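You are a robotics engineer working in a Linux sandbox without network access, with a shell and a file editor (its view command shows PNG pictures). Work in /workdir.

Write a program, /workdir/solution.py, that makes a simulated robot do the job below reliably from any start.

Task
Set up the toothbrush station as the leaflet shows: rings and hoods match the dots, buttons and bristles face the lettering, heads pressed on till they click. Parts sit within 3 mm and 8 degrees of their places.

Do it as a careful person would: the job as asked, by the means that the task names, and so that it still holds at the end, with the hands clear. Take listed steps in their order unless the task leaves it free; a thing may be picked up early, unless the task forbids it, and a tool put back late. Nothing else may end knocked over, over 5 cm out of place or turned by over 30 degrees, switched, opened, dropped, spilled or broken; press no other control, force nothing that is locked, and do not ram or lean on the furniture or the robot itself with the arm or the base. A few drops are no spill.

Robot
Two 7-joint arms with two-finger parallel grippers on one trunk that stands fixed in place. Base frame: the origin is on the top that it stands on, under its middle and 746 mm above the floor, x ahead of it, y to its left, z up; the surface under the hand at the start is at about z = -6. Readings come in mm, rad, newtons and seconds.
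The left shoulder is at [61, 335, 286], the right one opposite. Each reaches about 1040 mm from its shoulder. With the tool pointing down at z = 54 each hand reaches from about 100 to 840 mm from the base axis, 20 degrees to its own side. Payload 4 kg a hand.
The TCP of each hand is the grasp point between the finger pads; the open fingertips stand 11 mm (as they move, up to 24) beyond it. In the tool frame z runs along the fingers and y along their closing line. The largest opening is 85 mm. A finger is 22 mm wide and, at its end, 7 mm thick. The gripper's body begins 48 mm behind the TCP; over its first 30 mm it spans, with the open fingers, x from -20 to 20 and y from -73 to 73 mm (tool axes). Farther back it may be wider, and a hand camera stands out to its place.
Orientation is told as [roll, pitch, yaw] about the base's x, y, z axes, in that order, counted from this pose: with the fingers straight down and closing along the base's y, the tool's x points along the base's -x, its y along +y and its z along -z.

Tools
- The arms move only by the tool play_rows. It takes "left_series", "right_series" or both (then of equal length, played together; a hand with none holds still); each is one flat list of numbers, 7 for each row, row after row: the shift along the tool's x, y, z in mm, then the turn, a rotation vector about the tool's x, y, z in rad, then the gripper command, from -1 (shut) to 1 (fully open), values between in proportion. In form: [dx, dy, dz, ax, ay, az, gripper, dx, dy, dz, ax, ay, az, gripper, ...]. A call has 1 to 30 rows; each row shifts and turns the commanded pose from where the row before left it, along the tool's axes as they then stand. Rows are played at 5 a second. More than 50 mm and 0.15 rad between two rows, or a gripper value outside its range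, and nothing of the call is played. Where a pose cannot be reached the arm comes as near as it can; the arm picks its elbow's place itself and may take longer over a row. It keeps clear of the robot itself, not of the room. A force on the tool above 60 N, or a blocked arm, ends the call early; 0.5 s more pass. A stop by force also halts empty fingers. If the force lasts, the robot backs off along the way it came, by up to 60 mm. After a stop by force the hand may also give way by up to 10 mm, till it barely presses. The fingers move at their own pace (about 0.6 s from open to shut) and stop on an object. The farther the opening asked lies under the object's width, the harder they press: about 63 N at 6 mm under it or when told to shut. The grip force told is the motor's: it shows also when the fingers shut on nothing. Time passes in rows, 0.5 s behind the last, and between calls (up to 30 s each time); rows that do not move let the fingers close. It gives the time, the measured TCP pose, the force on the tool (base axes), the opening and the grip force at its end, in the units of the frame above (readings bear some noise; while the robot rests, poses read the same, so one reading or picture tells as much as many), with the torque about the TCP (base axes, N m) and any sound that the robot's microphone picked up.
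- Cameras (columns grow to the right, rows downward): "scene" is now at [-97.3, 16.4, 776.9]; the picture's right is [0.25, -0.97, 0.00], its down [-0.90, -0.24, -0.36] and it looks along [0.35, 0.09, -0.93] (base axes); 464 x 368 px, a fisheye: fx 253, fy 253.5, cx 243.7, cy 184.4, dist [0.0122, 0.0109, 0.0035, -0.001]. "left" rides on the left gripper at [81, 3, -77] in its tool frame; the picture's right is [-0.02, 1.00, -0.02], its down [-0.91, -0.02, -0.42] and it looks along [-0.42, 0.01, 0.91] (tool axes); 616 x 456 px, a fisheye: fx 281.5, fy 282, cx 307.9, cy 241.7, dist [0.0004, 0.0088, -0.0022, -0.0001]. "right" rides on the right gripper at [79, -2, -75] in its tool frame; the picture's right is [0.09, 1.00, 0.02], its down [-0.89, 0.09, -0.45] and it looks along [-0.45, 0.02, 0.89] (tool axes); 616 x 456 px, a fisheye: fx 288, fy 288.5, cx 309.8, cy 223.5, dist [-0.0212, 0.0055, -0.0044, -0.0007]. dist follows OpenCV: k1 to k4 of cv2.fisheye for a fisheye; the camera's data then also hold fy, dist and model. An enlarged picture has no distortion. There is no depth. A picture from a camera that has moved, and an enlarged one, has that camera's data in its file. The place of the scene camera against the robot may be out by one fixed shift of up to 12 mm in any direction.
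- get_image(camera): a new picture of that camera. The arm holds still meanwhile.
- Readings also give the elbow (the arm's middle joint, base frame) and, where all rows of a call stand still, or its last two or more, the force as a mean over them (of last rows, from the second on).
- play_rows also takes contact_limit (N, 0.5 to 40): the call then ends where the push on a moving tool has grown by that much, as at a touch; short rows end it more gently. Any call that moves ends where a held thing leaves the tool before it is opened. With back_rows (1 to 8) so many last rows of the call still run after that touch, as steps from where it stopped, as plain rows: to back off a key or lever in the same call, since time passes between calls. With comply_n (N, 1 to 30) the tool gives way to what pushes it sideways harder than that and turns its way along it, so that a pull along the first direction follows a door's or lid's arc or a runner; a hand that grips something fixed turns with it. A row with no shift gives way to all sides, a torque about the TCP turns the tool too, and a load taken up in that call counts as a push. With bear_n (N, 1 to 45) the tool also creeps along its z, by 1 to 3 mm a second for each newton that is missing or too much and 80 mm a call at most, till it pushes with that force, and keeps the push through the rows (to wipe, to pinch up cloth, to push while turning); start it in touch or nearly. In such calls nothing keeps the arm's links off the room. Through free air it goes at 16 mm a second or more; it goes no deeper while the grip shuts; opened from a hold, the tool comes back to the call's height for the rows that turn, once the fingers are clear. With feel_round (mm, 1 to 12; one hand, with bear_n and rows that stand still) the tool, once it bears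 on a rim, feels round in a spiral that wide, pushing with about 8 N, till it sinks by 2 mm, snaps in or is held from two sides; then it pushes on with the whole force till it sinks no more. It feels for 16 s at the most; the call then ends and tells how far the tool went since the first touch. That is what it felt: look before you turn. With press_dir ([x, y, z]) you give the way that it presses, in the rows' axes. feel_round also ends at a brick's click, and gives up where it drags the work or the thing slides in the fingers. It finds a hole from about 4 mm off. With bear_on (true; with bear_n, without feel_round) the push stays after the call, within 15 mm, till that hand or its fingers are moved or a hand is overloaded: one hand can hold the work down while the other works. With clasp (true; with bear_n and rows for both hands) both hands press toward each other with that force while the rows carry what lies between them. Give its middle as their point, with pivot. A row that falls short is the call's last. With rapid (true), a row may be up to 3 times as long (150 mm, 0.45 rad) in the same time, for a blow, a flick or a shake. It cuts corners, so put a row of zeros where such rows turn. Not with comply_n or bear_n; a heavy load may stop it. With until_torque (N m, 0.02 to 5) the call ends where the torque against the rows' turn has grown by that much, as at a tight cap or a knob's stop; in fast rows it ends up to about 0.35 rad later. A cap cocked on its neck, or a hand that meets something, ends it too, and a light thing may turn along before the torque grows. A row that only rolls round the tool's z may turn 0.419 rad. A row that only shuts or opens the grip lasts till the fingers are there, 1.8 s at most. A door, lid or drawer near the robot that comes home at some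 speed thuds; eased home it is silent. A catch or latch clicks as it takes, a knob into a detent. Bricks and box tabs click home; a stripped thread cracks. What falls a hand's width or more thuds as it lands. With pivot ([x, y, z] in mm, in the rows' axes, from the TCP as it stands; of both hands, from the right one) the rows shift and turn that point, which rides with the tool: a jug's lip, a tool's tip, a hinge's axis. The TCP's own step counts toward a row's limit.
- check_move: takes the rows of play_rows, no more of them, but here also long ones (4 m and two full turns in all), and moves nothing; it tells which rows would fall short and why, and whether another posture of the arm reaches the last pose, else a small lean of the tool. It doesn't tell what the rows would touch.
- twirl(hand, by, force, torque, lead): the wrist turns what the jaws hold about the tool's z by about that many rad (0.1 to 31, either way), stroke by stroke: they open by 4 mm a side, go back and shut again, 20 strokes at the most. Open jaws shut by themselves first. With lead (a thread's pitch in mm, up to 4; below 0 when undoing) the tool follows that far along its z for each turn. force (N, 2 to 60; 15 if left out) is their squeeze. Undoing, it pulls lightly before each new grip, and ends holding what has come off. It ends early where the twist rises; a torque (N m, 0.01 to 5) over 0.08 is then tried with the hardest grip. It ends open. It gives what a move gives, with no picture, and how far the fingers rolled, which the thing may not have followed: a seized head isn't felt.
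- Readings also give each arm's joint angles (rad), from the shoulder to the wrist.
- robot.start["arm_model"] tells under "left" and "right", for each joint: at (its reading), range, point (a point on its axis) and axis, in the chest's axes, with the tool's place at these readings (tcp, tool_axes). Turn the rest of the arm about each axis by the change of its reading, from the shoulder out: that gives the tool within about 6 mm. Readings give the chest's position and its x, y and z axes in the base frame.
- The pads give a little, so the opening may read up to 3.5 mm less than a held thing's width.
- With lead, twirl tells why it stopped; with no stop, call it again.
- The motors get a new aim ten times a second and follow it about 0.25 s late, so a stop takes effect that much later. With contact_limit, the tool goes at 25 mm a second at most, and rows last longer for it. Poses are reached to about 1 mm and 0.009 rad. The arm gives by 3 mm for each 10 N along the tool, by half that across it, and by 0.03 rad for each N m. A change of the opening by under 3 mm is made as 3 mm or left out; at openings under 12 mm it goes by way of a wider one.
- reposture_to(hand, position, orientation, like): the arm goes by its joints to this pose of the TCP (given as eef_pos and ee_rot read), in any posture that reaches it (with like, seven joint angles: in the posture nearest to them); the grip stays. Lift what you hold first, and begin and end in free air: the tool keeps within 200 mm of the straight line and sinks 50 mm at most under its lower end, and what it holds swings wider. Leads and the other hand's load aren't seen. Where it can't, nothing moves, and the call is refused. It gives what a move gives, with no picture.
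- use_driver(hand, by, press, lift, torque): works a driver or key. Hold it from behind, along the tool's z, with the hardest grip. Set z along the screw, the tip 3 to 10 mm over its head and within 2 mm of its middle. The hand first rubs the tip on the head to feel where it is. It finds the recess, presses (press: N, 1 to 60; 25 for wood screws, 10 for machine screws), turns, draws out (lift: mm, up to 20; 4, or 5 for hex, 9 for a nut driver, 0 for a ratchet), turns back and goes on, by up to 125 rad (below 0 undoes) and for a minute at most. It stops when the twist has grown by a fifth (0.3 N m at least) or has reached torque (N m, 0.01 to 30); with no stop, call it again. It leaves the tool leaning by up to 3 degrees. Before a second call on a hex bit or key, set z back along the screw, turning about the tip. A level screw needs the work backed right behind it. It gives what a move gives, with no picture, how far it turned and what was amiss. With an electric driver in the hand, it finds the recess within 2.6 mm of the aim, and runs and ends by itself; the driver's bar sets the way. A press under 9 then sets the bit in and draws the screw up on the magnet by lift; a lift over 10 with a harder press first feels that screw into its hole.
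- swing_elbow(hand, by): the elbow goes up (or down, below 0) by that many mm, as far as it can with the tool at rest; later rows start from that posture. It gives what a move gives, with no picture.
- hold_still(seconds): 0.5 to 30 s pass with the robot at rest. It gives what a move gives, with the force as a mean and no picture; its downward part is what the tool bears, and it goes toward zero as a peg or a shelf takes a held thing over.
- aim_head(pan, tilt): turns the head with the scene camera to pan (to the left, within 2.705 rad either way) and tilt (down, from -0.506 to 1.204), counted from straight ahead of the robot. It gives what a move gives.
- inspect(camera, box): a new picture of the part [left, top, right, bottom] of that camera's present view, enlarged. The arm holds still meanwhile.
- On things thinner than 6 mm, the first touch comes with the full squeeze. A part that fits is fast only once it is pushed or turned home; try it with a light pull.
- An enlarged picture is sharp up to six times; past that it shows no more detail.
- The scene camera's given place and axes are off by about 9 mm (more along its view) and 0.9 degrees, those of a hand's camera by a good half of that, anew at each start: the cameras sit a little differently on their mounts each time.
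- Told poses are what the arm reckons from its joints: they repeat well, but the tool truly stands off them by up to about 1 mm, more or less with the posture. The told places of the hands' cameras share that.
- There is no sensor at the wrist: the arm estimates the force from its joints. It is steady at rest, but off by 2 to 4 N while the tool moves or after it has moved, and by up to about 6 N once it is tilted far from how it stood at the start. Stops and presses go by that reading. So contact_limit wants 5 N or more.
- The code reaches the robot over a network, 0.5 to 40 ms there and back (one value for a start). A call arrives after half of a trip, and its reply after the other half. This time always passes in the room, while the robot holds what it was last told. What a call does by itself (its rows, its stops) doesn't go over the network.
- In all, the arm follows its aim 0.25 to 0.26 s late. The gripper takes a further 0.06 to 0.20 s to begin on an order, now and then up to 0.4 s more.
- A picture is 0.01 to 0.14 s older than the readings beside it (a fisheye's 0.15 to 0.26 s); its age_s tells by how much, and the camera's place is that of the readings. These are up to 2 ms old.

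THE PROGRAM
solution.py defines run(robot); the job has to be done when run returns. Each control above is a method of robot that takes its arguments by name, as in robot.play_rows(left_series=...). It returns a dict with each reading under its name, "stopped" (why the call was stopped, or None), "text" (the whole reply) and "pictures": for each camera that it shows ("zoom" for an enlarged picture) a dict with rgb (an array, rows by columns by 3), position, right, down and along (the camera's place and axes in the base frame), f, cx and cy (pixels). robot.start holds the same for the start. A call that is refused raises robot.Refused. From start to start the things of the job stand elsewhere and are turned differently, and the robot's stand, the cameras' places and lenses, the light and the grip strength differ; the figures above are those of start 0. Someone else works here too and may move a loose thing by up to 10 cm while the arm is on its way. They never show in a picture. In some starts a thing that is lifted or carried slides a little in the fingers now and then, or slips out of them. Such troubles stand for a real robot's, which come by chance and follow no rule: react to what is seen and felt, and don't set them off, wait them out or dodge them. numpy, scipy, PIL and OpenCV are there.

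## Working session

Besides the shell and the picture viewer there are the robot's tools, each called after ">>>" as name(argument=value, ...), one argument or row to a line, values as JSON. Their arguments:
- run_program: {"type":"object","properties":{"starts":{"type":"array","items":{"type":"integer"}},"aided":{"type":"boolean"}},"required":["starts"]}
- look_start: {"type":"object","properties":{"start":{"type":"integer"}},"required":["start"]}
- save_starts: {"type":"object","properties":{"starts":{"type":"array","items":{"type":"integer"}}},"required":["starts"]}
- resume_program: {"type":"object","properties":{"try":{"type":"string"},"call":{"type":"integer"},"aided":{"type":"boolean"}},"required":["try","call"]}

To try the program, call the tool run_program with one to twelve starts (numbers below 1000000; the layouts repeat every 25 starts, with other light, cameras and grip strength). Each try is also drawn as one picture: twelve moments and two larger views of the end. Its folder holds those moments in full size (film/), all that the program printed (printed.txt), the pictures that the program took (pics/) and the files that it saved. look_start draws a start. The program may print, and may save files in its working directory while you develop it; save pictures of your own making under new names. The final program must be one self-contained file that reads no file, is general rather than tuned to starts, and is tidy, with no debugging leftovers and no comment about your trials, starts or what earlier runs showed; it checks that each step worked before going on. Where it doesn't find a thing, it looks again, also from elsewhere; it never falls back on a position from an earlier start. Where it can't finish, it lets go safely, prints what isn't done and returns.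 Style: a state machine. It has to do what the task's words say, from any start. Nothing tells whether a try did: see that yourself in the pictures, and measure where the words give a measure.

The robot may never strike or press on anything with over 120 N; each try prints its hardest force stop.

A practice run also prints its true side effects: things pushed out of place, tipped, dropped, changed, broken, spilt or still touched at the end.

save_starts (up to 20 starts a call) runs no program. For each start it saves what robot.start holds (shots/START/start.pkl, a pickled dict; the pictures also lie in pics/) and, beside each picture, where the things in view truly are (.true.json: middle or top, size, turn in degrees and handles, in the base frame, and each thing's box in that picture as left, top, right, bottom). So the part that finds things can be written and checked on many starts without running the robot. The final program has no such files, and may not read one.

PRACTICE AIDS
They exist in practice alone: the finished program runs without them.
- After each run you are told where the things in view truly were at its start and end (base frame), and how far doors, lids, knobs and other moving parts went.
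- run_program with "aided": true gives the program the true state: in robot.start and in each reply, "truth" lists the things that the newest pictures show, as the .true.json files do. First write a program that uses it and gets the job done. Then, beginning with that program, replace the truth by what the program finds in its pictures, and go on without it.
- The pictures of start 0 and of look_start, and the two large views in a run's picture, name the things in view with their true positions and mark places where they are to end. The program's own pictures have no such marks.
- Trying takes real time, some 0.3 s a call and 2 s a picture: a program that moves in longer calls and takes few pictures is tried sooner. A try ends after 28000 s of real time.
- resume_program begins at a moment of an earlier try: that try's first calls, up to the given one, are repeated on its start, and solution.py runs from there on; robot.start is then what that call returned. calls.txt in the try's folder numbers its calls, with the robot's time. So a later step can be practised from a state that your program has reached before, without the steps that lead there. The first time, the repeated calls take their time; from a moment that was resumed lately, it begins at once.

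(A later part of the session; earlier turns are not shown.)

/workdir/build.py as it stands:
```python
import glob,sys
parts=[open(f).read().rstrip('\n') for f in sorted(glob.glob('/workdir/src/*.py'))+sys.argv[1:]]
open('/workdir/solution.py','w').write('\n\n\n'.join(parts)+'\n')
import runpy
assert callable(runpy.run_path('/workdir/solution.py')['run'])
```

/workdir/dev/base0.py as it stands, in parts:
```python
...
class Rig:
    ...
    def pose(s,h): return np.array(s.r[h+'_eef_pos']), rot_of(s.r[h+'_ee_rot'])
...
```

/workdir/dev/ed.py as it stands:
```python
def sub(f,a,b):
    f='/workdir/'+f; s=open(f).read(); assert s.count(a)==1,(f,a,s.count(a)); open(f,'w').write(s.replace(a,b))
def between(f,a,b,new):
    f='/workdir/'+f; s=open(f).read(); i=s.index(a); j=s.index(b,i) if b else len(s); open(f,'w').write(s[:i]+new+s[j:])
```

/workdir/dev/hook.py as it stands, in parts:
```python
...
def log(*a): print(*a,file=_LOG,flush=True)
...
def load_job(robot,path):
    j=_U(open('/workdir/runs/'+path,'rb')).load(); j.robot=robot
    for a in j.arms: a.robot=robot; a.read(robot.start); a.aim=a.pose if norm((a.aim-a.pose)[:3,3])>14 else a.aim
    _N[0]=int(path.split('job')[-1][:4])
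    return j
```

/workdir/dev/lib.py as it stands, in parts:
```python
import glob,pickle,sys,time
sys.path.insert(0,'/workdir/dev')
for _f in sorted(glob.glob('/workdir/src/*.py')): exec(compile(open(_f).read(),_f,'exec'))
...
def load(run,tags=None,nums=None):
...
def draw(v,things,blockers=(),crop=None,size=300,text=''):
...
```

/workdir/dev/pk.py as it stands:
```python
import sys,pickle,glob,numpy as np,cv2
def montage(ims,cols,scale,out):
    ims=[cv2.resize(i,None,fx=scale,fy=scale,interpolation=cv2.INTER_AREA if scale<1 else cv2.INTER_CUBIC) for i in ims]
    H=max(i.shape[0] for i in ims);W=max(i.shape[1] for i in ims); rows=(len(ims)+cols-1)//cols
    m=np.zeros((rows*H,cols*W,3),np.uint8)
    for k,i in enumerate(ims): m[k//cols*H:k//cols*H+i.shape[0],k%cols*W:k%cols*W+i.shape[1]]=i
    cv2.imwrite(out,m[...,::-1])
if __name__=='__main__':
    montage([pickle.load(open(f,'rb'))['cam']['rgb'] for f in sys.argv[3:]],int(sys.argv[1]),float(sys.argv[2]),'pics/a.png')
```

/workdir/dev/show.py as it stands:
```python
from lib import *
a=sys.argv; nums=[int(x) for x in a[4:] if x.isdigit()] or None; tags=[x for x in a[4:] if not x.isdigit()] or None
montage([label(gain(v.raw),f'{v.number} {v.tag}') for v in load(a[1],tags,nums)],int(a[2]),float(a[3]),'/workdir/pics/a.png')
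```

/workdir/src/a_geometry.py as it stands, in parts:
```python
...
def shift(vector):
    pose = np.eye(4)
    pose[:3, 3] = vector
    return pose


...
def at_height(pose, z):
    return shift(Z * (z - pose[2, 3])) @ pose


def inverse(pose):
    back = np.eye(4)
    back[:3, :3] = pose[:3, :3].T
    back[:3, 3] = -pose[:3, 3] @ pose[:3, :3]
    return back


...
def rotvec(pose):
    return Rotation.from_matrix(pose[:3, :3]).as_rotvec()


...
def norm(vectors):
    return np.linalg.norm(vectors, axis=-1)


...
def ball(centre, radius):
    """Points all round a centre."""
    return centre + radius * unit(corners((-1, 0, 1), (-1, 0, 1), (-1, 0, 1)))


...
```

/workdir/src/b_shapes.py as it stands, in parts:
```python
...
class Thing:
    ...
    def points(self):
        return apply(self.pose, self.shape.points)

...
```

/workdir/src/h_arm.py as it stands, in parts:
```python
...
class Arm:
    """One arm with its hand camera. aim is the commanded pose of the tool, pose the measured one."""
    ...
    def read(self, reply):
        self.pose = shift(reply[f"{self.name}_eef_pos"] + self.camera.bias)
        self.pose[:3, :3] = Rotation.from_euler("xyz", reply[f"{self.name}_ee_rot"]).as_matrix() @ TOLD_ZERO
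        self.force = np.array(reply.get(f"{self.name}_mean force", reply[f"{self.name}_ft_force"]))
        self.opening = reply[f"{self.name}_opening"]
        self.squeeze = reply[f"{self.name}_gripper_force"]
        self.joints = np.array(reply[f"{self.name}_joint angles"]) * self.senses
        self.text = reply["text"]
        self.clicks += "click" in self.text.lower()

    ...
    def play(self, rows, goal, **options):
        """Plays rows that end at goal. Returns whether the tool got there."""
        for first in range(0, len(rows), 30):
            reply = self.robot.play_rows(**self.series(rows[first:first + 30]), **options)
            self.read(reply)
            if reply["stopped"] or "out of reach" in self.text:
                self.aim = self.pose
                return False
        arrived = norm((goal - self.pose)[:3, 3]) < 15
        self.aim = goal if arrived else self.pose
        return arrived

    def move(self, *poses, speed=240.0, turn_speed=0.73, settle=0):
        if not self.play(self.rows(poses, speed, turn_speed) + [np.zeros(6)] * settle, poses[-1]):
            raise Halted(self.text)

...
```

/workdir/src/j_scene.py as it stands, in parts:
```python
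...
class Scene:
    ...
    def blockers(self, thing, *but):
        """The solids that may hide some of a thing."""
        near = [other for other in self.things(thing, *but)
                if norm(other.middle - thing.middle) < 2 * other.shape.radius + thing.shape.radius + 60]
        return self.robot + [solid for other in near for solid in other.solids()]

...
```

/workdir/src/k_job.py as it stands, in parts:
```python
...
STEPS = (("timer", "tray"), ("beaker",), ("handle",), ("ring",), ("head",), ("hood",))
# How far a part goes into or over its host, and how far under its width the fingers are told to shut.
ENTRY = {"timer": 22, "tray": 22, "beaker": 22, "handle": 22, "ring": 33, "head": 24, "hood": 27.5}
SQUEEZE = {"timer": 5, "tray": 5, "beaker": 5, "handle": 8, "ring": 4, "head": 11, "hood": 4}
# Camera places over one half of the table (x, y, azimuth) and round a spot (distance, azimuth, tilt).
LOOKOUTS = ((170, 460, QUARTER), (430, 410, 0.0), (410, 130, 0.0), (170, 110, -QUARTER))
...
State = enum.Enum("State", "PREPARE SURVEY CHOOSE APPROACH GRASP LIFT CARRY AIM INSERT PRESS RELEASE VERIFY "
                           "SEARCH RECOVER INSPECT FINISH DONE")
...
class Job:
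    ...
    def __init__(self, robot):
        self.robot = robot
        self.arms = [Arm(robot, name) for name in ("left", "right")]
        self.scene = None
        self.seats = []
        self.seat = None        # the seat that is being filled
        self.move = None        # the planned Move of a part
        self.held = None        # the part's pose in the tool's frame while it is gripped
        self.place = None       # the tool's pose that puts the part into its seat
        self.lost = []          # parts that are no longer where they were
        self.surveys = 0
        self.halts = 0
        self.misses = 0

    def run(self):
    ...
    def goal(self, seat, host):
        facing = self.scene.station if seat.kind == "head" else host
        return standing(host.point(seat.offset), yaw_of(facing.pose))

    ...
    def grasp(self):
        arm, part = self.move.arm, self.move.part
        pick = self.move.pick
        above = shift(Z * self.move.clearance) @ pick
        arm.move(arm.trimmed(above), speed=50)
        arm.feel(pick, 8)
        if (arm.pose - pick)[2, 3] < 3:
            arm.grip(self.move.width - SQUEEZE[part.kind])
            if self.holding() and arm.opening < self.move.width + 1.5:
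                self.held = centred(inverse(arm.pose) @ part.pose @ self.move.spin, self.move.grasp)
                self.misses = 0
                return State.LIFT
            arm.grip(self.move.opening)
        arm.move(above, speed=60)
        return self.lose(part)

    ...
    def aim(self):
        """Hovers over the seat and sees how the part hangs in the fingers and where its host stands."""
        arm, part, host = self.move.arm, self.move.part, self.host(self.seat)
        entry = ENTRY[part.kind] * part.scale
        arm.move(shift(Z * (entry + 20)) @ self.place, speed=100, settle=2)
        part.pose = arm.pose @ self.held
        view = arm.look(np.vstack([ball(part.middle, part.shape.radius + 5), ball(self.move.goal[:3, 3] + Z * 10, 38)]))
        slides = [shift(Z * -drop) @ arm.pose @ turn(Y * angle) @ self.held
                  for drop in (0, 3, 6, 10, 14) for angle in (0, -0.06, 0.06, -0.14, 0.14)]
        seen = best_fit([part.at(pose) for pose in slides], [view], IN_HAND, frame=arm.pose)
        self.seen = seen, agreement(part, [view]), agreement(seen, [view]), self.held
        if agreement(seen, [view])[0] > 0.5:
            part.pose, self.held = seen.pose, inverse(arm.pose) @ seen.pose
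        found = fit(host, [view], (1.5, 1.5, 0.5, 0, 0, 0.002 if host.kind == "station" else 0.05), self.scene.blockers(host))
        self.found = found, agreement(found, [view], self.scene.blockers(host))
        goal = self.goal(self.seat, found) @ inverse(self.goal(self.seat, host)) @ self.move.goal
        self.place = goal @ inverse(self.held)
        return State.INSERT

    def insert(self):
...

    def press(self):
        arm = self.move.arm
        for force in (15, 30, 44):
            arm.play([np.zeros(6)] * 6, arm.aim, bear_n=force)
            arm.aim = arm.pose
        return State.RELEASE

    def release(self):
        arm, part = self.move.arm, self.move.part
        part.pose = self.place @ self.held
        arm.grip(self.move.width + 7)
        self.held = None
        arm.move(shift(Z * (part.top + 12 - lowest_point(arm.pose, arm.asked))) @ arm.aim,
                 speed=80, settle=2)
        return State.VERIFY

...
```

```bash
cd /workdir && grep -E '^( \*|==|!!|wall)|REFUSED' runs/021*/log.txt | cut -c1-200
```

```text
== timer left cost 1.8 tilt 0.00 0.00 w 22.3 36 grasp [ 0.   0.  73.5] (457.8 293.1 -2.6 | 0.0° lean 0.0°) cpu 0.3
 * track timer True [-1.62  0.31  0.08] 0.0° [0.84 0.86]  TRUTH-err [ 0.2 -0.6 -0.1] -0.0° tilt 0
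 * track timer True [0.01 0.19 0.17] -0.0° [0.95 0.81]  TRUTH-err [ 0.1 -0.4  0.1] -0.0° tilt 0
 * inhand timer foot [ 0.4  -0.33  0.  ] rot [-0.37  0.17 -0.  ] [0.72 0.72] [0.95 0.68]  TRUTH-err [-0.2 -0.3 -0.3] -0.0° tilt 0
 * host station [-0.43  0.55 -0.21] 0.0° [0.87 0.  ] 
 * insert timer [-0.19 -0.36  0.37] RELEASE clicks 0
 * track timer True [-0.48  0.2   0.12] -0.0° [0.82 0.89]  TRUTH-err [ 0.1 -0.4 -0. ] -0.0° tilt 0
== tray left cost 5.6 tilt 0.00 0.00 w 29.4 43 grasp [ 0.    0.   46.11] (15.2 -191.6 -2.6 | 71.3° lean 0.0°) cpu 0.1
 * track tray True [-3.79 -6.56 -0.07] -0.3° [0.64 0.89]  TRUTH-err [ 0.4  0.8 -0.8] 0.0° tilt 0
 * track tray True [-0.77 -0.52 -0.03] 0.1° [0.83 0.96]  TRUTH-err [-0.4  0.3 -0.9] 0.1° tilt 0
 * inhand tray foot [-0.13 -1.05 -0.42] rot [ 0.85  0.96 -0.03] [0.68 0.93] [0.82 0.95]  TRUTH-err [-0.5 -0.5 -0.3] -0.1° tilt 0
 * host station [-0.8  -0.48 -0.23] -0.0° [0.77 0.  ] 
 * insert tray [-0.46 -0.04  1.15] RELEASE clicks 0
 * track tray True [-0.03  0.13 -0.07] 0.1° [0.82 0.95]  TRUTH-err [-0.5 -0.9 -0.9] -0.2° tilt 0
== beaker left cost 1.8 tilt 0.00 0.00 w 49.7 64 grasp [ 0.    0.   71.45] (352.8 234.7 -2.6 | 0.0° lean 0.0°) cpu 0.4
 * track beaker True [-1.14  0.19 -0.09] 0.0° [0.85 0.52]  TRUTH-err [ 0.7 -0.1 -0.4] -0.0° tilt 0
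 * track beaker True [-0.08 -0.22 -0.56] 0.0° [0.93 0.61]  TRUTH-err [ 0.5 -0.2 -1. ] -0.0° tilt 0
 * inhand beaker foot [-0.14 -0.98  0.38] rot [0.21 0.11 0.  ] [0.62 0.63] [0.91 0.69]  TRUTH-err [-0.4 -0.6 -1.7] -0.0° tilt 0
 * host station [-0.53  1.03 -0.39] 0.0° [0.88 0.  ] 
 * insert beaker [-0.03 -1.   -1.2 ] RELEASE clicks 0
 * track beaker True [ 0.91 -0.86 -0.48] 0.0° [0.91 0.79]  TRUTH-err [-0.2 -0.3 -1. ] -0.0° tilt 0
== beaker right cost 3.7 tilt 0.25 0.25 w 49.7 64 grasp [ 2.5   0.   71.14] (103.9 225.0 -2.9 | 0.0° lean 0.0°) cpu 0.3
 * track beaker True [ 0.32 -0.72 -0.03] 0.0° [0.91 0.44]  TRUTH-err [ 1.3  0.3 -0.7] 0.0° tilt 0
 * track beaker True [ 0.03 -0.04 -0.09] 0.0° [0.94 0.54]  TRUTH-err [ 1.3  0.3 -0.8] 0.0° tilt 0
 * inhand beaker foot [-0.35 -0.68 -0.35] rot [-0.37  0.29 -0.  ] [0.54 0.63] [0.88 0.72]  TRUTH-err [ 1.1  0.3 -0.3] 0.0° tilt 0
 * host station [-0.01  0.51  0.37] 0.0° [0.88 0.  ] 
 * insert beaker [-0.19  0.58 -0.64] RELEASE clicks 0
 * track beaker True [-0.37 -0.26 -0.17] -0.0° [0.87 0.81]  TRUTH-err [ 0.7 -0.5  0. ] 0.0° tilt 0
== handle left cost 2.5 tilt 0.00 0.00 w 24.2 38 grasp [  0.     0.   113.39] (243.8 192.7 3.1 | -18.9° lean 0.0°) cpu 1.5
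 * track handle True [-1.31  0.01 -0.02] 0.0° [0.86 0.9 ]  TRUTH-err [ 0.5 -0.3 -0.1] 0.1° tilt 0
 * track handle True [ 0.24 -0.17 -0.06] -0.0° [0.92 0.92]  TRUTH-err [ 0.5 -0.4 -0.1] 0.1° tilt 0
 * inhand handle foot [ 0.19 -4.05  0.03] rot [ 2.21  0.33 -0.  ] [0.47 0.66] [0.85 0.74]  TRUTH-err [-0.8  0.1 -1.8] -0.2° tilt 2
 * host station [-0.55  1.02 -0.81] 0.0° [0.73 0.  ] 
 * insert handle [ 0.46 -0.62 -0.14] RELEASE clicks 0
 * track handle True [ 0.18 -0.36  0.02] -0.0° [0.88 0.92]  TRUTH-err [-0.2 -0.9 -1.4] 0.7° tilt 0
== handle left cost 7.4 tilt 0.00 0.00 w 22.1 36 grasp [  0.     0.   133.02] (271.4 346.8 2.9 | 3.4° lean 0.0°) cpu 0.8
 * track handle True [-1.06 -0.12  0.02] 0.0° [0.88 0.91]  TRUTH-err [ 0.4 -0.3 -0.2] 2.4° tilt 0
 * track handle True [0.26 0.21 0.03] -0.0° [0.89 0.93]  TRUTH-err [ 0.4 -0.2 -0.2] 2.4° tilt 0
 * inhand handle foot [-0.5  -3.57 -0.19] rot [1.62 0.29 0.  ] [0.56 0.74] [0.82 0.78]  TRUTH-err [-1.1 -0.8 -2.1] -0.3° tilt 2
 * host station [-0.43  0.62 -0.55] 0.1° [0.75 0.  ] 
 * insert handle [-0.14 -0.4  -1.28] RELEASE clicks 0
 * track handle True [ 0.33  0.57 -0.  ] 0.0° [0.89 0.92]  TRUTH-err [-0.3 -0.5 -1.1] -0.3° tilt 0
== handle left cost 8.0 tilt 0.25 0.25 w 24.9 32 grasp [  3.2    0.   132.48] (262.2 295.7 3.1 | -10.7° lean 0.0°) cpu 0.6
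 * track handle True [-1.68  0.46  0.01] 0.0° [0.91 0.89]  TRUTH-err [ 0.5  0.1 -0.1] 3.3° tilt 0
 * track handle True [-0.25 -0.22 -0.06] -0.0° [0.91 0.92]  TRUTH-err [ 0.3  0.1 -0.1] 3.3° tilt 0
 * inhand handle foot [-2.61  0.5   0.82] rot [-0.72 -1.24  0.  ] [0.53 0.89] [0.84 0.89]  TRUTH-err [ 0.5  0.3 -0.2] 2.9° tilt 1
 * host station [ 0.06 -0.05 -0.4 ] 0.0° [0.94 0.  ] 
 * insert handle [ 0.33 -0.28 20.12] AIM clicks 0
 * inhand handle foot [-1.21 -0.06  0.17] rot [ 0.05 -0.26 -0.  ] [0.77 0.92] [0.82 0.9 ]  TRUTH-err [ 1.1  1.1 -0.8] 2.8° tilt 1
 * host station [ 0.15  0.37 -0.33] 0.1° [0.94 0.  ] 
 * insert handle [ 0.71 -0.2  19.94] AIM clicks 0
 * inhand handle foot [ 0.54  0.02 -0.08] rot [-0.06  0.35  0.  ] [0.81 0.89] [0.83 0.9 ]  TRUTH-err [ 0.9  0.8 -1.2] 2.9° tilt 2
 * host station [ 0.23  0.64 -0.26] 0.0° [0.94 0.  ] 
 * insert handle [-0.33  0.18 -0.25] RELEASE clicks 0
 * track handle True [-1.02 -0.83 -0.05] -0.0° [0.87 0.9 ]  TRUTH-err [ 0.5 -0.1 -0.9] 2.7° tilt 0
== handle left cost 3.6 tilt 0.25 0.25 w 27.0 41 grasp [ -3.17   0.   112.83] (253.1 243.7 2.7 | -177.8° lean 0.0°) cpu 0.2
 * track handle True [-1.87  1.16  0.02] 0.0° [0.89 0.9 ]  TRUTH-err [ 0.2 -0.1 -0.5] 1.2° tilt 0
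 * track handle True [-0.04 -0.25 -0.01] 0.0° [0.92 0.92]  TRUTH-err [ 0.1 -0.2 -0.5] 1.2° tilt 0
 * inhand handle foot [-2.7  -0.18  0.31] rot [-0.32 -0.66  0.  ] [0.45 0.63] [0.87 0.75]  TRUTH-err [-1.1 -2.  -0.7] 0.9° tilt 1
 * host station [-0.83 -0.1  -0.33] 0.0° [0.91 0.  ] 
 * insert handle [0.08 0.01 0.05] RELEASE clicks 0
 * track handle True [-0.15 -0.32  0.05] 0.0° [0.84 0.92]  TRUTH-err [-0.4 -1.4 -0.9] 0.7° tilt 0
== blue ring right cost 4.4 tilt 0.00 0.00 w 19.9 34 grasp [ 0.    0.   26.16] (321.9 -556.6 -2.5 | 0.0° lean 0.0°) cpu 0.5
 * track blue ring True [ 0.02  1.53 -0.  ] 0.0° [0.92 0.75]  TRUTH-err [-1.1  0.9 -0.4] 0.0° tilt 0
 * track blue ring True [-0.12 -0.35  0.21] -0.0° [0.93 0.49]  TRUTH-err [-1.2  0.5 -0.2] 0.0° tilt 0
 * inhand blue ring foot [ 0.56 -0.98  0.35] rot [ 0.26 -0.06  0.  ] [0.56 0.54] [0.9  0.77]  TRUTH-err [-1.2 -0.6  1.4] 0.0° tilt 0
 * host handle [ 1.19 -1.67 -0.2 ] -0.2° [0.85 0.87]  TRUTH-err [ 1.  -2.6 -1.6] 0.5° tilt 0
 * insert blue ring [ 0.65 -0.05 10.26] AIM clicks 0
 * inhand blue ring foot [-1.5   0.57  2.75] rot [-0.27  2.49 -0.01] [0.72 0.81] [0.92 0.81]  TRUTH-err [ 0.4 -1.9 -1.1] 0.0° tilt 6
 * host handle [ 1.1  -1.52 -0.2 ] -0.3° [0.85 0.87]  TRUTH-err [ 0.9 -2.4 -1.6] 0.4° tilt 0
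 * insert blue ring [ 0.51  0.6  -0.33] RELEASE clicks 0
 * track blue ring True [-0.35  0.33  0.01] -0.0° [0.91 0.88]  TRUTH-err [ 0.6 -2.  -1.3] 0.0° tilt 0
== green ring right cost 4.6 tilt 0.00 0.00 w 19.9 34 grasp [ 0.    0.   26.16] (514.0 -394.9 -3.0 | 0.0° lean 0.0°) cpu 0.4
 * track green ring True [-0.16  0.67  0.01] 0.0° [0.92 0.84]  TRUTH-err [-1.1 -0.2 -0.9] 0.0° tilt 0
 * track green ring True [-0.15  1.    0.12] 0.0° [0.93 0.81]  TRUTH-err [-1.3  0.8 -0.8] 0.0° tilt 0
 * inhand green ring foot [-2.17 -0.43 -0.61] rot [-0.04 -2.38  0.  ] [0.57 0.39] [0.89 0.53]  TRUTH-err [-1.7 -1.9 -3. ] 0.0° tilt 0
 * host handle [-0.37 -0.81  0.03] 0.0° [0.87 0.94]  TRUTH-err [-0.7 -1.3 -1.1] -0.3° tilt 0
 * insert green ring [-0.16  0.88 -1.11] RELEASE clicks 0
 * track green ring True [-0.45  0.54  0.  ] -0.0° [0.92 0.58]  TRUTH-err [-1.2 -0.7 -0.8] 0.0° tilt 0
== yellow ring right cost 4.5 tilt 0.00 0.00 w 19.9 34 grasp [ 0.    0.   26.16] (404.5 -513.2 -2.6 | 0.0° lean 0.0°) cpu 0.5
 * track yellow ring True [-0.19  1.51  0.  ] 0.0° [0.92 0.21]  TRUTH-err [-0.7  0.3 -0.5] -0.0° tilt 0
 * track yellow ring True [0.08 0.35 0.05] -0.0° [0.95 0.34]  TRUTH-err [-0.7  0.7 -0.4] -0.0° tilt 0
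 * inhand yellow ring foot [-0.68 -0.71 -0.12] rot [ 0.02 -0.52  0.  ] [0.61 0.51] [0.94 0.36]  TRUTH-err [-0.2 -1.7 -0.2] -0.0° tilt 0
 * host handle [-0.12 -0.79  0.17] 0.0° [0.88 0.94]  TRUTH-err [ 0.3 -0.9 -0.7] 2.7° tilt 0
 * insert yellow ring [ 0.09 -0.29  0.06] RELEASE clicks 0
 * track yellow ring True [0.4  0.12 0.03] -0.0° [0.94 0.49]  TRUTH-err [-0.2 -0.8 -0.4] -0.0° tilt 0
== red ring right cost 4.5 tilt 0.00 0.00 w 19.9 34 grasp [ 0.    0.   26.16] (384.6 -375.7 -2.0 | 0.0° lean 0.0°) cpu 0.6
 * track red ring True [-0.6   1.61 -0.02] 0.0° [0.89 0.83]  TRUTH-err [-1. -0.  0.] 0.0° tilt 0
 * track red ring True [-0.21 -0.06  0.06] -0.0° [0.95 0.81]  TRUTH-err [-1.2 -0.1  0.1] 0.0° tilt 0
 * inhand red ring foot [-0.37 -0.75  0.06] rot [ 0.13 -1.24 -0.  ] [0.69 0.79] [0.93 0.82]  TRUTH-err [-0.1 -0.8 -0.6] 0.0° tilt 0
 * host handle [ 0.77 -0.29 -0.28] 0.0° [0.86 0.85]  TRUTH-err [ 0.3 -1.7 -1.1] 0.7° tilt 0
 * insert red ring [-0.08  0.56  0.7 ] RELEASE clicks 0
 * track red ring True [ 0.35 -0.1   0.02] -0.0° [0.91 0.92]  TRUTH-err [ 0.6 -1.8 -0.9] 0.0° tilt 0
== head right cost 2.2 tilt 0.00 0.00 w 10.7 25 grasp [ 0.    0.   71.88] (286.4 -441.2 6.9 | -99.1° lean 0.0°) cpu 0.2
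 * track head True [-0.27  1.5  -0.01] 0.7° [0.75 0.82] 
 * track head True [-0.24 -0.27 -0.07] 0.6° [0.81 0.81] 
 * inhand head foot [ 0.32 -0.64  0.06] rot [-0.37  0.43  0.25] [0.55 0.89] [0.9  0.85] 
 * host handle [-1.18  0.21  0.13] 0.0° [0.85 0.66]  TRUTH-err [-1.3 -0.7 -1.2] 0.7° tilt 0
 * insert head [0.09 0.64 6.89] PRESS clicks 0
 * press head [2.69 2.54 0.59] RELEASE clicks 0
!! EXC Halted ["right joints allow a turn about the tool's z of: [2.094, -4.014]"]
wall 453.87429881095886 cpu 47.741770045
```

```bash
cd /workdir && grep -A60 '== head right' runs/021*/log.txt | cut -c1-420; cd dev; python show.py 021_start28 3 0.5 head
```

```text
== head right cost 2.2 tilt 0.00 0.00 w 10.7 25 grasp [ 0.    0.   71.88] (286.4 -441.2 6.9 | -99.1° lean 0.0°) cpu 0.2
>> APPROACH #353
   #354 559.4 play 4  r [308.4, 4.1, 331.5] [0.004, 0.025, -1.211] F [1.3, 0.2, -1.2] Tz 0.01 o 23.9 0.1 q [0.4, 0.3, -0.6, 1.5, 0.2, 1.4, 0.8]  
   #355 562.3 repo 0  r [285.8, -441.7, 331.2] [-0.003, 0.003, 2.981] F [-0.6, 0.6, 0.1] Tz 0.11 o 23.9 0.1 q [-0.4, -0.1, 0.0, 1.9, 0.0, 1.4, 0.3]  
   #356 564.2 play 7  r [285.7, -441.4, 125.3] [-0.003, 0.002, 2.985] F [1.3, 0.1, -1.1] Tz 0.02 o 23.9 0.1 q [-0.4, 0.2, 0.0, 2.4, -0.0, 0.6, 0.3]  
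   look #357 APPROACH head
 * track head True [-0.27  1.5  -0.01] 0.7° [0.75 0.82] 
   #358 565.5 play 3  r [285.8, -440.2, 111.9] [-0.004, 0.002, 2.993] F [0.3, -0.5, -1.2] Tz 0.03 o 23.9 0.0 q [-0.4, 0.2, 0.0, 2.4, -0.0, 0.5, 0.3]  
   look #359 APPROACH head
 * track head True [-0.24 -0.27 -0.07] 0.6° [0.81 0.81] 
>> GRASP #359
   #360 566.3 play 1  r [286.3, -439.3, 111.9] [0.005, -0.005, 3.01] F [-0.3, -0.6, -0.2] Tz 0.02 o 23.9 0.0 q [-0.4, 0.2, 0.0, 2.4, -0.0, 0.5, 0.3]  
   #361 568.2 play 7 {'contact_limit': 8} r [285.0, -440.3, 79.4] [0.002, 0.001, 3.007] F [0.9, 0.2, -0.1] Tz 0.11 o 23.9 0.0 q [-0.4, 0.3, 0.0, 2.4, -0.0, 0.4, 0.4]  
   #362 569.3 play 1  r [285.0, -440.2, 79.5] [0.011, 0.003, 3.007] F [-0.1, 0.2, 0.3] Tz 0.13 o 11.2 54.4 q [-0.4, 0.3, 0.0, 2.4, -0.0, 0.4, 0.3]  
>> LIFT #362
   #363 570.6 play 4  r [284.9, -440.3, 109.8] [0.011, 0.003, 3.007] F [0.3, -0.5, -0.3] Tz 0.04 o 11.2 55.2 q [-0.4, 0.2, 0.1, 2.4, -0.0, 0.5, 0.3]  
>> CARRY #363
   #364 572.2 play 5  r [284.3, -440.7, 331.5] [0.007, 0.002, 3.005] F [1.3, 0.3, 0.7] Tz 0.04 o 11.2 54.5 q [-0.4, -0.1, 0.1, 1.9, 0.0, 1.4, 0.3]  
   #365 576.3 repo 0  r [283.9, -131.5, 331.0] [0.002, 0.0, 2.98] F [0.0, -1.2, -0.7] Tz -0.01 o 11.2 54.5 q [0.4, -0.0, -0.3, 1.8, -0.0, 1.4, -0.9]  
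   #366 577.6 play 4  r [283.7, -131.2, 252.6] [0.002, 0.0, 2.98] F [0.5, -0.3, 0.5] Tz 0.04 o 11.2 55.3 q [0.4, 0.1, -0.3, 2.0, 0.0, 1.1, -0.9]  
>> AIM #366
   #367 578.7 play 3  r [283.9, -130.8, 250.2] [0.002, 0.0, 2.978] F [0.8, 0.3, -0.1] Tz 0.06 o 11.2 54.6 q [0.4, 0.1, -0.3, 2.0, 0.0, 1.1, -0.9]  
   look #368 AIM head
 * inhand head foot [ 0.32 -0.64  0.06] rot [-0.37  0.43  0.25] [0.55 0.89] [0.9  0.85] 
 * host handle [-1.18  0.21  0.13] 0.0° [0.85 0.66]  TRUTH-err [-1.3 -0.7 -1.2] 0.7° tilt 0
>> INSERT #368
   #369 580.0 play 2  r [283.7, -132.0, 235.0] [-0.005, -0.009, 2.985] F [0.3, 0.3, 1.1] Tz -0.01 o 11.2 54.6 q [0.4, 0.1, -0.3, 2.0, 0.0, 1.0, -0.9]  
   #370 581.9 play 7 {'contact_limit': 8} r [283.1, -131.3, 214.9] [-0.005, -0.007, 2.985] F [0.5, 1.0, -1.9] Tz 0.04 o 11.2 55.0 q [0.4, 0.1, -0.3, 2.1, 0.0, 1.0, -0.9] stopped in row 7 (right hand): the force on the tool changed by as much as was asked; the commanded pose now lies on the row's line, as far along as the tool got ["stopped in row 7 (right hand): the force on the tool changed by as much as was asked; 
 * insert head [0.09 0.64 6.89] PRESS clicks 0
>> PRESS #370
   #371 583.6 play 6 {'bear_n': 15} r [284.2, -131.2, 208.7] [-0.007, -0.003, 2.985] F [0.4, -0.4, 15.8] Tz 0.04 o 11.2 54.3 q [0.4, 0.1, -0.3, 2.1, 0.0, 0.9, -0.9]  ['heard: snap']
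   #372 585.3 play 6 {'bear_n': 30} r [285.1, -130.4, 208.6] [-0.007, -0.002, 2.986] F [-0.9, -0.5, 28.8] Tz 0.02 o 11.2 55.1 q [0.4, 0.1, -0.3, 2.1, 0.0, 0.9, -0.9]  
   #373 587.0 play 6 {'bear_n': 44} r [285.7, -129.4, 208.6] [-0.009, 0.0, 2.986] F [-2.2, -2.1, 45.0] Tz 0.01 o 11.2 54.5 q [0.4, 0.1, -0.3, 2.1, 0.0, 0.9, -0.9]  
 * press head [2.69 2.54 0.59] RELEASE clicks 0
>> RELEASE #373
   #374 588.9 play 1  r [285.9, -129.8, 208.9] [-0.005, -0.002, 2.986] F [0.0, -0.2, -0.5] Tz -0.01 o 17.6 0.0 q [0.4, 0.1, -0.3, 2.1, 0.0, 0.9, -0.9]  
   #375 590.4 play 5  r [282.4, -131.5, 225.6] [-0.005, -0.002, 2.986] F [0.4, 1.1, -0.8] Tz 0.0 o 17.6 0.1 q [0.4, 0.1, -0.3, 2.1, 0.0, 1.0, -0.9]  
!! EXC Halted ["right joints allow a turn about the tool's z of: [2.094, -4.014]"]
>> RECOVER #375
>> FINISH #375
   #376 591.5 play 3  r [282.9, -132.3, 331.4] [-0.012, -0.005, 2.979] F [0.9, -0.3, -1.0] Tz -0.01 o 17.6 0.0 q [0.4, -0.0, -0.3, 1.8, -0.0, 1.4, -0.9]  
   #377 596.3 repo 0  r [259.6, -458.6, 350.9] [0.0, 0.003, 3.14] F [0.7, -0.3, -1.8] Tz -0.07 o 17.6 0.0 q [-0.5, -0.2, 0.0, 1.9, 0.0, 1.4, 0.6]  
wall 453.87429881095886 cpu 47.741770045
```

View /workdir/pics/a.png

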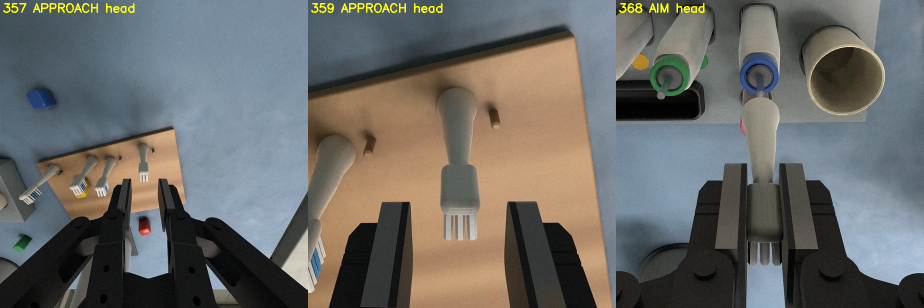

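```bash
cd /workdir && grep -A42 '== handle left cost 8.0' runs/021*/log.txt | cut -c1-200 | tail -28; cat >> dev/lib.py <<'E'
class _U(pickle.Unpickler):
    def persistent_load(s,n): return globals()[n]
def job(run,n): return _U(open(glob.glob(f'/workdir/runs/{run}/job{n:04d}_*.pkl')[0],'rb')).load()
E
cat > dev/aimshow.py <<'E'
from lib import *
run=sys.argv[1]; ims=[]
nums=[int(x) for x in sys.argv[2:] if x.isdigit()] or None; tags=['AIM '+x for x in sys.argv[2:] if not x.isdigit()] or None
V=load(run,tags,nums); size=580 if len(V)<=4 else 390 if len(V)<=9 else 290
for v in V:
    j=job(run,v.number); p=j.move.part; h=j.found[0]
    ims.append(draw(v,[p,h],crop=np.vstack([p.points(),ball(j.move.goal[:3,3]+Z*22,14)]),size=size,text=str(v.number)))
montage(ims,1170//size,1,'/workdir/pics/a.png')
E
cd dev; python aimshow.py 021_start28 handle
```

```text
   #236 387.0 play 4  l [263.6, 295.6, 164.9] [-0.003, -0.248, 2.953] F [0.4, -0.1, -2.5] Tz 0.08 o 24.5 43.2 q [0.3, 0.2, 0.1, 2.2, -0.0, 1.0, 0.0]  
>> CARRY #236
   #237 388.4 play 4  l [263.1, 295.8, 329.1] [-0.003, -0.25, 2.955] F [2.2, 0.4, -2.4] Tz 0.26 o 24.5 42.9 q [0.3, -0.1, 0.1, 1.9, 0.0, 1.6, 0.0]  
   #238 391.2 repo 0  l [300.1, -42.9, 328.6] [-0.002, -0.253, 1.41] F [-0.2, 1.3, -0.8] Tz 0.15 o 24.5 43.5 q [1.1, 0.5, -0.0, 1.2, 0.2, 1.7, 0.6]  
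   #239 392.3 play 3  l [300.1, -43.2, 311.2] [-0.002, -0.253, 1.41] F [0.9, 1.1, -1.2] Tz 0.22 o 24.5 43.3 q [1.1, 0.5, -0.0, 1.2, 0.2, 1.6, 0.6]  
>> AIM #239
   #240 394.6 play 9  l [299.4, -42.7, 180.6] [-0.002, -0.253, 1.41] F [0.7, 0.8, 0.2] Tz 0.24 o 24.5 43.6 q [1.1, 0.6, -0.0, 1.5, 0.2, 1.3, 0.6]  
   look #241 AIM handle
 * inhand handle foot [-2.61  0.5   0.82] rot [-0.72 -1.24  0.  ] [0.53 0.89] [0.84 0.89]  TRUTH-err [ 0.5  0.3 -0.2] 2.9° tilt 1
 * host station [ 0.06 -0.05 -0.4 ] 0.0° [0.94 0.  ] 
>> INSERT #241
   #242 395.7 play 2  l [299.2, -42.0, 165.5] [-0.007, -0.223, 1.403] F [0.1, 1.2, -0.3] Tz 0.18 o 24.5 43.0 q [1.1, 0.6, -0.0, 1.6, 0.2, 1.2, 0.6]  
   #243 397.0 play 7 {'contact_limit': 8} l [299.2, -42.7, 160.0] [-0.011, -0.225, 1.403] F [0.8, 1.2, 0.3] Tz 0.14 o 24.5 43.2 q [1.1, 0.6, -0.0, 1.6, 0.2, 1.2, 0.6] stopped in row 4 (left hand): the
 * insert handle [ 0.33 -0.28 20.12] AIM clicks 0
>> AIM #243
   #244 398.3 play 4  l [298.7, -42.5, 179.9] [-0.009, -0.232, 1.41] F [0.8, 1.8, -2.3] Tz 0.21 o 24.5 43.7 q [1.1, 0.6, -0.0, 1.5, 0.2, 1.2, 0.6]  
   look #245 AIM handle
 * inhand handle foot [-1.21 -0.06  0.17] rot [ 0.05 -0.26 -0.  ] [0.77 0.92] [0.82 0.9 ]  TRUTH-err [ 1.1  1.1 -0.8] 2.8° tilt 1
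 * host station [ 0.15  0.37 -0.33] 0.1° [0.94 0.  ] 
>> INSERT #245
   #246 399.4 play 2  l [298.8, -42.5, 165.4] [-0.021, -0.225, 1.414] F [1.5, 1.3, 0.1] Tz 0.27 o 24.5 42.5 q [1.1, 0.6, -0.0, 1.6, 0.2, 1.2, 0.5]  
   #247 400.7 play 7 {'contact_limit': 8} l [299.6, -42.8, 159.8] [-0.012, -0.221, 1.412] F [1.5, 1.1, 0.0] Tz 0.23 o 24.5 43.1 q [1.1, 0.6, -0.0, 1.6, 0.2, 1.2, 0.5] stopped in row 4 (left hand): the
 * insert handle [ 0.71 -0.2  19.94] AIM clicks 0
>> AIM #247
   #248 402.0 play 4  l [298.4, -42.0, 180.6] [-0.012, -0.221, 1.412] F [0.4, 0.7, -2.0] Tz 0.17 o 24.5 43.1 q [1.1, 0.6, -0.0, 1.6, 0.2, 1.2, 0.5]  
   look #249 AIM handle
 * inhand handle foot [ 0.54  0.02 -0.08] rot [-0.06  0.35  0.  ] [0.81 0.89] [0.83 0.9 ]  TRUTH-err [ 0.9  0.8 -1.2] 2.9° tilt 2
 * host station [ 0.23  0.64 -0.26] 0.0° [0.94 0.  ] 
```

View /workdir/pics/a.png

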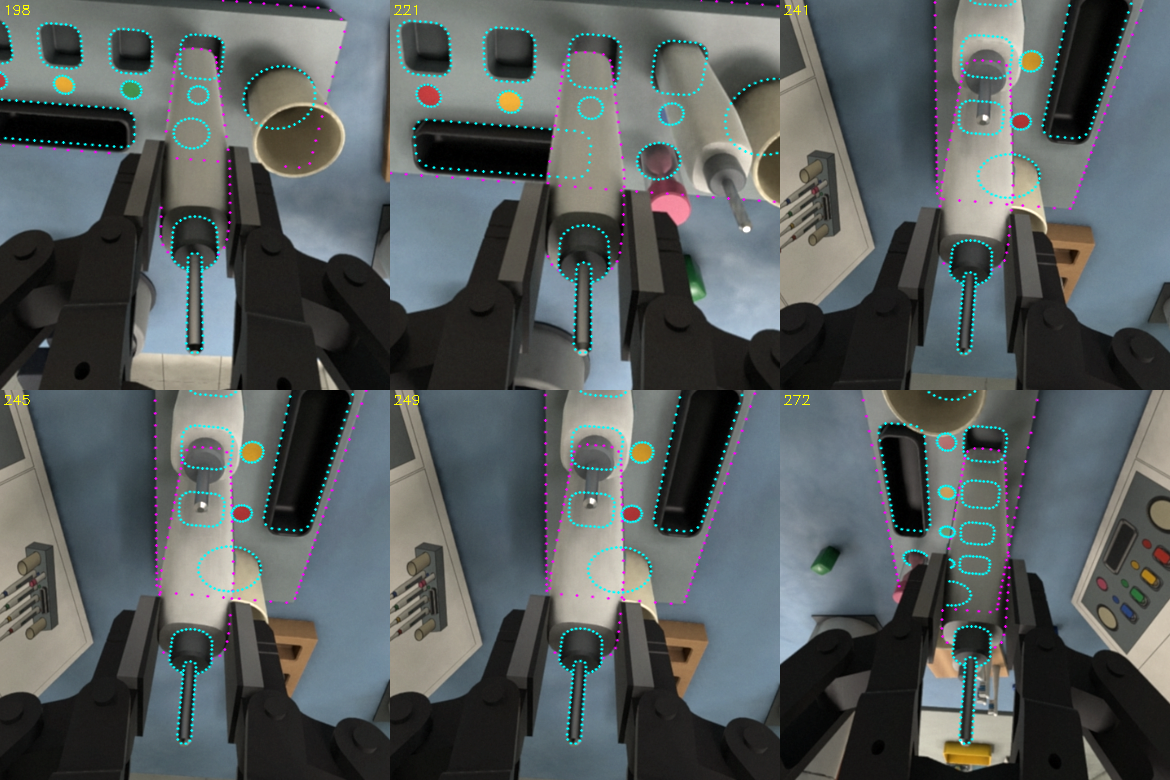

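```bash
cd /workdir && cat > /tmp/p.py <<'E'
import sys; sys.path.insert(0,'/workdir/dev')
from ed import *
k='src/k_job.py'; h='src/h_arm.py'
sub(h,'''self.clicks += "click" in self.text.lower()''','''self.clicks += any(sound in self.text.partition("heard:")[2] for sound in ("snap", "click"))''')
sub(h,'[:3, 3]) < 15','[:3, 3]) < 30')
between(k,'# How far a part goes','# Camera places','''# How far a part goes into or over its host, from how far above that it is aimed,
# and how far under its width the fingers are told to shut.
Handling = collections.namedtuple("Handling", "entry hover squeeze")
HANDLING = {"timer": Handling(22, 20, 5), "tray": Handling(22, 20, 5), "beaker": Handling(22, 20, 5),
            "handle": Handling(22, 65, 8), "ring": Handling(33, 18, 4), "head": Handling(24, 20, 11),
            "hood": Handling(27.5, 20, 4)}
''')
sub(k,'SQUEEZE[part.kind]','HANDLING[part.kind].squeeze')
sub(k,'''        entry = ENTRY[part.kind] * part.scale
        arm.move(shift(Z * (entry + 20)) @ self.place''','''        entry, hover, _ = HANDLING[part.kind]
        arm.move(shift(Z * (entry * part.scale + hover)) @ self.place''')
sub(k,'ENTRY[part.kind]','HANDLING[part.kind].entry')
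sub(k,'IN_HAND, frame=arm.pose)','IN_HAND, self.scene.blockers(part), arm.pose)')
between(k,'    def press(','    def release(','''    def press(self):
        """Pushes the head on, harder and harder, till it clicks."""
        arm = self.move.arm
        unloaded = (arm.aim - arm.pose)[2, 3]
        for _ in range(16):
            if arm.force[2] > (12 if arm.clicks else 49):
                break
            arm.move(shift(Z * -2) @ arm.aim, speed=10)
        arm.move(at_height(arm.aim, arm.pose[2, 3] + unloaded), speed=30)
        return State.RELEASE

''')
sub(k,"                self.misses = 0\n","                self.misses = arm.clicks = 0\n")
open('dev/hook.py','a').write('''_play=Arm.play
def _pl(self,rows,goal,**o):
    r=_play(self,rows,goal,**o)
    if norm(np.array(rows).ravel())>0: log('     err',self.name[0],self.tag.replace(' ','_'),len(rows),'feel' if o else 'move',int(r),*np.round((self.pose-goal)[:3,3],1),*np.round(rotvec(self.pose@inverse(goal))*1000))
    return r
Arm.play=_pl
''')
E
python /tmp/p.py; cat > dev/resume.py <<'E'
def run(robot):
    j=load_job(robot,RESUME); state=State[RESUME.split('_')[-1][:-4]]
    while state is not State.DONE:
        try: state=getattr(j,state.name.lower())()
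        except (Halted,robot.Refused):
            j.halts+=1; state=State.RECOVER if j.halts<12 else State.DONE
E
cat > res.sh <<'E'
#!/bin/bash
cd /workdir; f=$(ls runs/$1/job$(printf %04d $2)_*.pkl | head -1); echo "RESUME='${f#runs/}'" > /tmp/r.py; cat /tmp/r.py
python build.py /tmp/r.py dev/resume.py dev/hook.py; rm -f log.txt
E
chmod +x res.sh; ./res.sh 021_start28 353
```

```text
RESUME='021_start28/job0353_APPROACH.pkl'
```

>>> resume_program(
  try="021_start28",
  call=353,
  aided=true,
)

```text
start 28: the program ran to its end; ended at 787 s after 173 calls; force stops 0; side effects: none; picture: runs/022_start28/film.png
truly, at the start (base frame, mm): toothbrush handle middle [270.0, 347.0, 78.0], turned 2.0 degrees; red ring middle [385.0, -374.0, 2.0], turned -33.0 degrees; red hood middle [125.0, -417.0, 11.0], turned -162.0 degrees; toothbrush handle middle [261.0, 296.0, 78.0], turned -14.0 degrees; yellow ring middle [405.0, -512.0, 2.0], turned -131.0 degrees; yellow hood middle [241.0, -332.0, 21.0], turned -86.0 degrees; toothbrush handle middle [252.0, 244.0, 78.0], turned -177.0 degrees; green ring middle [515.0, -394.0, 2.0], turned 11.0 degrees; green hood middle [108.0, -139.0, 11.0], turned 119.0 degrees; toothbrush handle middle [242.0, 193.0, 78.0], turned -19.0 degrees; blue ring middle [323.0, -556.0, 2.0], turned 160.0 degrees; blue hood middle [377.0, -324.0, 11.0], turned -83.0 degrees; rinsing beaker middle [103.0, 224.0, 34.0], turned 131.0 degrees; rinsing beaker middle [351.0, 235.0, 34.0], turned -23.0 degrees; floss tray middle [11.0, -199.0, 14.0], turned -109.0 degrees; sand timer middle [456.0, 294.0, 31.0], turned -102.0 degrees
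truly, at the end (base frame, mm): toothbrush handle middle [293.0, -84.0, 84.0], turned -99.0 degrees; red ring middle [307.0, 7.0, 132.0], turned 17.0 degrees; red hood middle [125.0, -417.0, 11.0], turned -162.0 degrees; toothbrush handle middle [300.0, -38.0, 84.0], turned -100.0 degrees; yellow ring middle [300.0, -38.0, 132.0], turned -51.0 degrees; yellow hood middle [296.0, -38.0, 198.0], turned -99.0 degrees; toothbrush handle middle [307.0, 8.0, 84.0], turned -100.0 degrees; green ring middle [292.0, -84.0, 132.0], turned 65.0 degrees; green hood middle [289.0, -83.0, 198.0], turned 78.0 degrees; toothbrush handle middle [284.0, -130.0, 84.0], turned -99.0 degrees; blue ring middle [284.0, -130.0, 132.0], turned -134.0 degrees; blue hood middle [280.0, -129.0, 198.0], turned -96.0 degrees; rinsing beaker middle [290.0, 66.0, 45.0], turned 106.0 degrees; rinsing beaker middle [251.0, -182.0, 45.0], turned -77.0 degrees; floss tray middle [241.0, -25.0, 25.0], turned -99.0 degrees; sand timer middle [225.0, -118.0, 42.0], turned -173.0 degrees
```

```bash
cd /workdir && grep -E '^( \*|==|!!|wall)|REFUSED' runs/022*/log.txt | cut -c1-200
```

```text
 * track head True [ 0.37  1.42 -0.02] 0.9° [0.77 0.83] 
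 * track head True [-0.64 -0.12 -0.05] 0.2° [0.82 0.83] 
 * inhand head foot [-0.87 -0.3  -0.11] rot [-0.64  0.6   0.29] [0.58 0.9 ] [0.87 0.85] 
 * host handle [-0.6   0.06  0.08] 0.0° [0.84 0.67]  TRUTH-err [-0.8 -0.8 -1.3] 0.7° tilt 0
 * insert head [0.54 0.84 7.73] PRESS clicks 0
 * press head [-0.06  0.64  0.73] RELEASE clicks 1
 * track head True [-0.81  0.54 -0.01] 0.5° [0.88 0.94] 
== head right cost 3.5 tilt 0.25 0.25 w 10.7 25 grasp [ 0.    3.29 71.46] (276.5 -294.3 6.9 | -72.3° lean 0.0°) cpu 0.4
 * track head True [-0.7   0.87 -0.01] 0.6° [0.8  0.87] 
 * track head True [-0.19  0.04 -0.06] -0.3° [0.86 0.92] 
 * inhand head foot [ 0.29  0.04 -0.11] rot [-0.8   0.76  0.32] [0.77 0.93] [0.87 0.79] 
 * host handle [-0.09 -0.42  0.03] 0.0° [0.87 0.79]  TRUTH-err [-0.4 -0.9 -1.1] -0.3° tilt 0
 * insert head [0.26 0.15 7.31] PRESS clicks 0
 * press head [ 0.46 -0.35  0.51] RELEASE clicks 1
 * track head True [-0.88  0.62 -0.  ] -0.4° [0.89 0.95] 
== head right cost 9.0 tilt 0.25 0.25 w 14.4 28 grasp [ 3.29 -3.95 71.45] (274.0 -388.4 6.9 | -94.3° lean 0.0°) cpu 0.2
 * track head True [0.83 0.79 0.  ] -2.2° [0.87 0.85] 
 * track head True [ 0.22  0.69 -0.02] 0.6° [0.87 0.88] 
 * inhand head foot [-0.26 -1.18  0.19] rot [-0.22 -0.01  0.7 ] [0.28 0.73] [0.74 0.83] 
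 * host handle [ 0.44 -1.19 -0.12] 0.0° [0.83 0.75]  TRUTH-err [ 0.9 -2.3 -1. ] 2.7° tilt 0
 * insert head [ 1.26  1.03 12.47] AIM clicks 0
 * inhand head foot [ 0.43  0.36 -0.05] rot [-0.03  0.41  0.36] [0.76 0.83] [0.84 0.83] 
 * host handle [-1.03 -0.59 -0.03] 0.0° [0.61 0.82] 
 * insert head [0.81 0.77 6.76] PRESS clicks 0
 * press head [ 0.91 -0.13 -0.14] RELEASE clicks 1
 * track head True [1.62 1.51 0.04] -0.3° [0.87 0.9 ] 
== head right cost 3.7 tilt 0.25 0.25 w 10.7 25 grasp [-0.    3.29 71.46] (280.5 -360.4 7.0 | -87.2° lean 0.0°) cpu 0.0
 * track head True [-0.62  1.14 -0.  ] 3.4° [0.78 0.84] 
 * track head True [-0.23 -0.22 -0.07] -1.1° [0.87 0.84] 
 * inhand head foot [ 0.63  0.1  -0.23] rot [-0.85  0.96  0.23] [0.78 0.94] [0.89 0.79] 
 * host handle [ 0.54  1.06 -0.01] 0.0° [0.84 0.75]  TRUTH-err [ 0.1 -0.4 -0.9] 0.7° tilt 0
 * insert head [ 0.5  -0.11  6.35] PRESS clicks 0
 * press head [ 0.9  -0.31  0.45] RELEASE clicks 1
 * track head True [-0.78  0.83  0.01] -0.5° [0.89 0.95] 
== blue hood right cost 1.7 tilt 0.00 0.00 w 20.9 35 grasp [ 0.    0.   28.93] (376.5 -325.1 -1.9 | 97.0° lean 0.0°) cpu 0.2
 * track blue hood True [-0.94  0.81 -0.01] -0.6° [0.86 0.7 ]  TRUTH-err [-1.4 -0.3  0.6] -0.6° tilt 0
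 * track blue hood True [0.   0.06 0.09] 0.0° [0.93 0.85]  TRUTH-err [-1.3 -0.5  0.8] -0.2° tilt 0
 * inhand blue hood foot [-0.03 -0.71 -0.07] rot [0.09 0.47 0.16] [0.76 0.34] [0.91 0.49]  TRUTH-err [-0.5 -1.   0.4] 0.2° tilt 0
 * host head [ 0.02 -1.11  0.12] 2.3° [0.79 0.9 ] 
 * insert blue hood [-0.34  0.23  3.2 ] RELEASE clicks 0
 * track blue hood True [-0.06 -0.65  0.2 ] 0.3° [0.77 0.66]  TRUTH-err [-0.5 -2.6 -2.5] -0.3° tilt 0
== green hood left cost 2.3 tilt 0.00 0.00 w 20.9 35 grasp [ 0.    0.   28.93] (108.7 -139.7 -2.6 | 119.0° lean 0.0°) cpu 0.1
 * track green hood True [ 0.22 -0.13 -0.01] 1.4° [0.88 0.72]  TRUTH-err [ 0.9 -0.8 -0.1] 1.4° tilt 0
 * track green hood True [ 0.02 -0.05  0.09] -0.0° [0.92 0.81]  TRUTH-err [ 0.7 -0.4  0.1] -0.4° tilt 0
 * inhand green hood foot [ 0.58 -1.    0.43] rot [-0.02 -1.2   0.07] [0.28 0.51] [0.91 0.93]  TRUTH-err [ 1.2 -1.   0.2] -0.6° tilt 0
 * host head [2.05 0.7  0.17] -2.2° [0.72 0.9 ] 
 * insert green hood [ 0.26 -1.3   2.83] RELEASE clicks 0
 * track green hood True [-0.19  0.58  0.17] 0.3° [0.86 0.83]  TRUTH-err [ 0.7  0.8 -2.3] 0.4° tilt 1
== yellow hood right cost 5.4 tilt 0.25 0.25 w 17.9 32 grasp [ 0.    3.27 28.62] (240.7 -332.8 7.0 | 94.4° lean 0.0°) cpu 0.1
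 * track yellow hood True [ 0.16  0.34 -0.  ] 0.9° [0.87 0.84]  TRUTH-err [-0.1 -0.5 -0.5] 1.3° tilt 0
 * track yellow hood True [0.06 0.01 0.08] -0.2° [0.92 0.91]  TRUTH-err [-1.5  0.4 -0.3] 0.3° tilt 0
 * inhand yellow hood foot [-0.36 -1.03 -0.18] rot [0.04 0.02 0.15] [0.51 0.6 ] [0.91 0.79]  TRUTH-err [-1.2  0.7 -0.2] 0.1° tilt 0
 * host head [-0.83  0.88 -0.01] 0.4° [0.87 0.95] 
 * insert yellow hood [0.39 0.39 2.22] RELEASE clicks 0
 * track yellow hood True [-1.22  0.4   0.19] 0.6° [0.81 0.61]  TRUTH-err [-2.   0.7 -2.2] 0.4° tilt 0
wall 256.3019003868103 cpu 7.816280807
```

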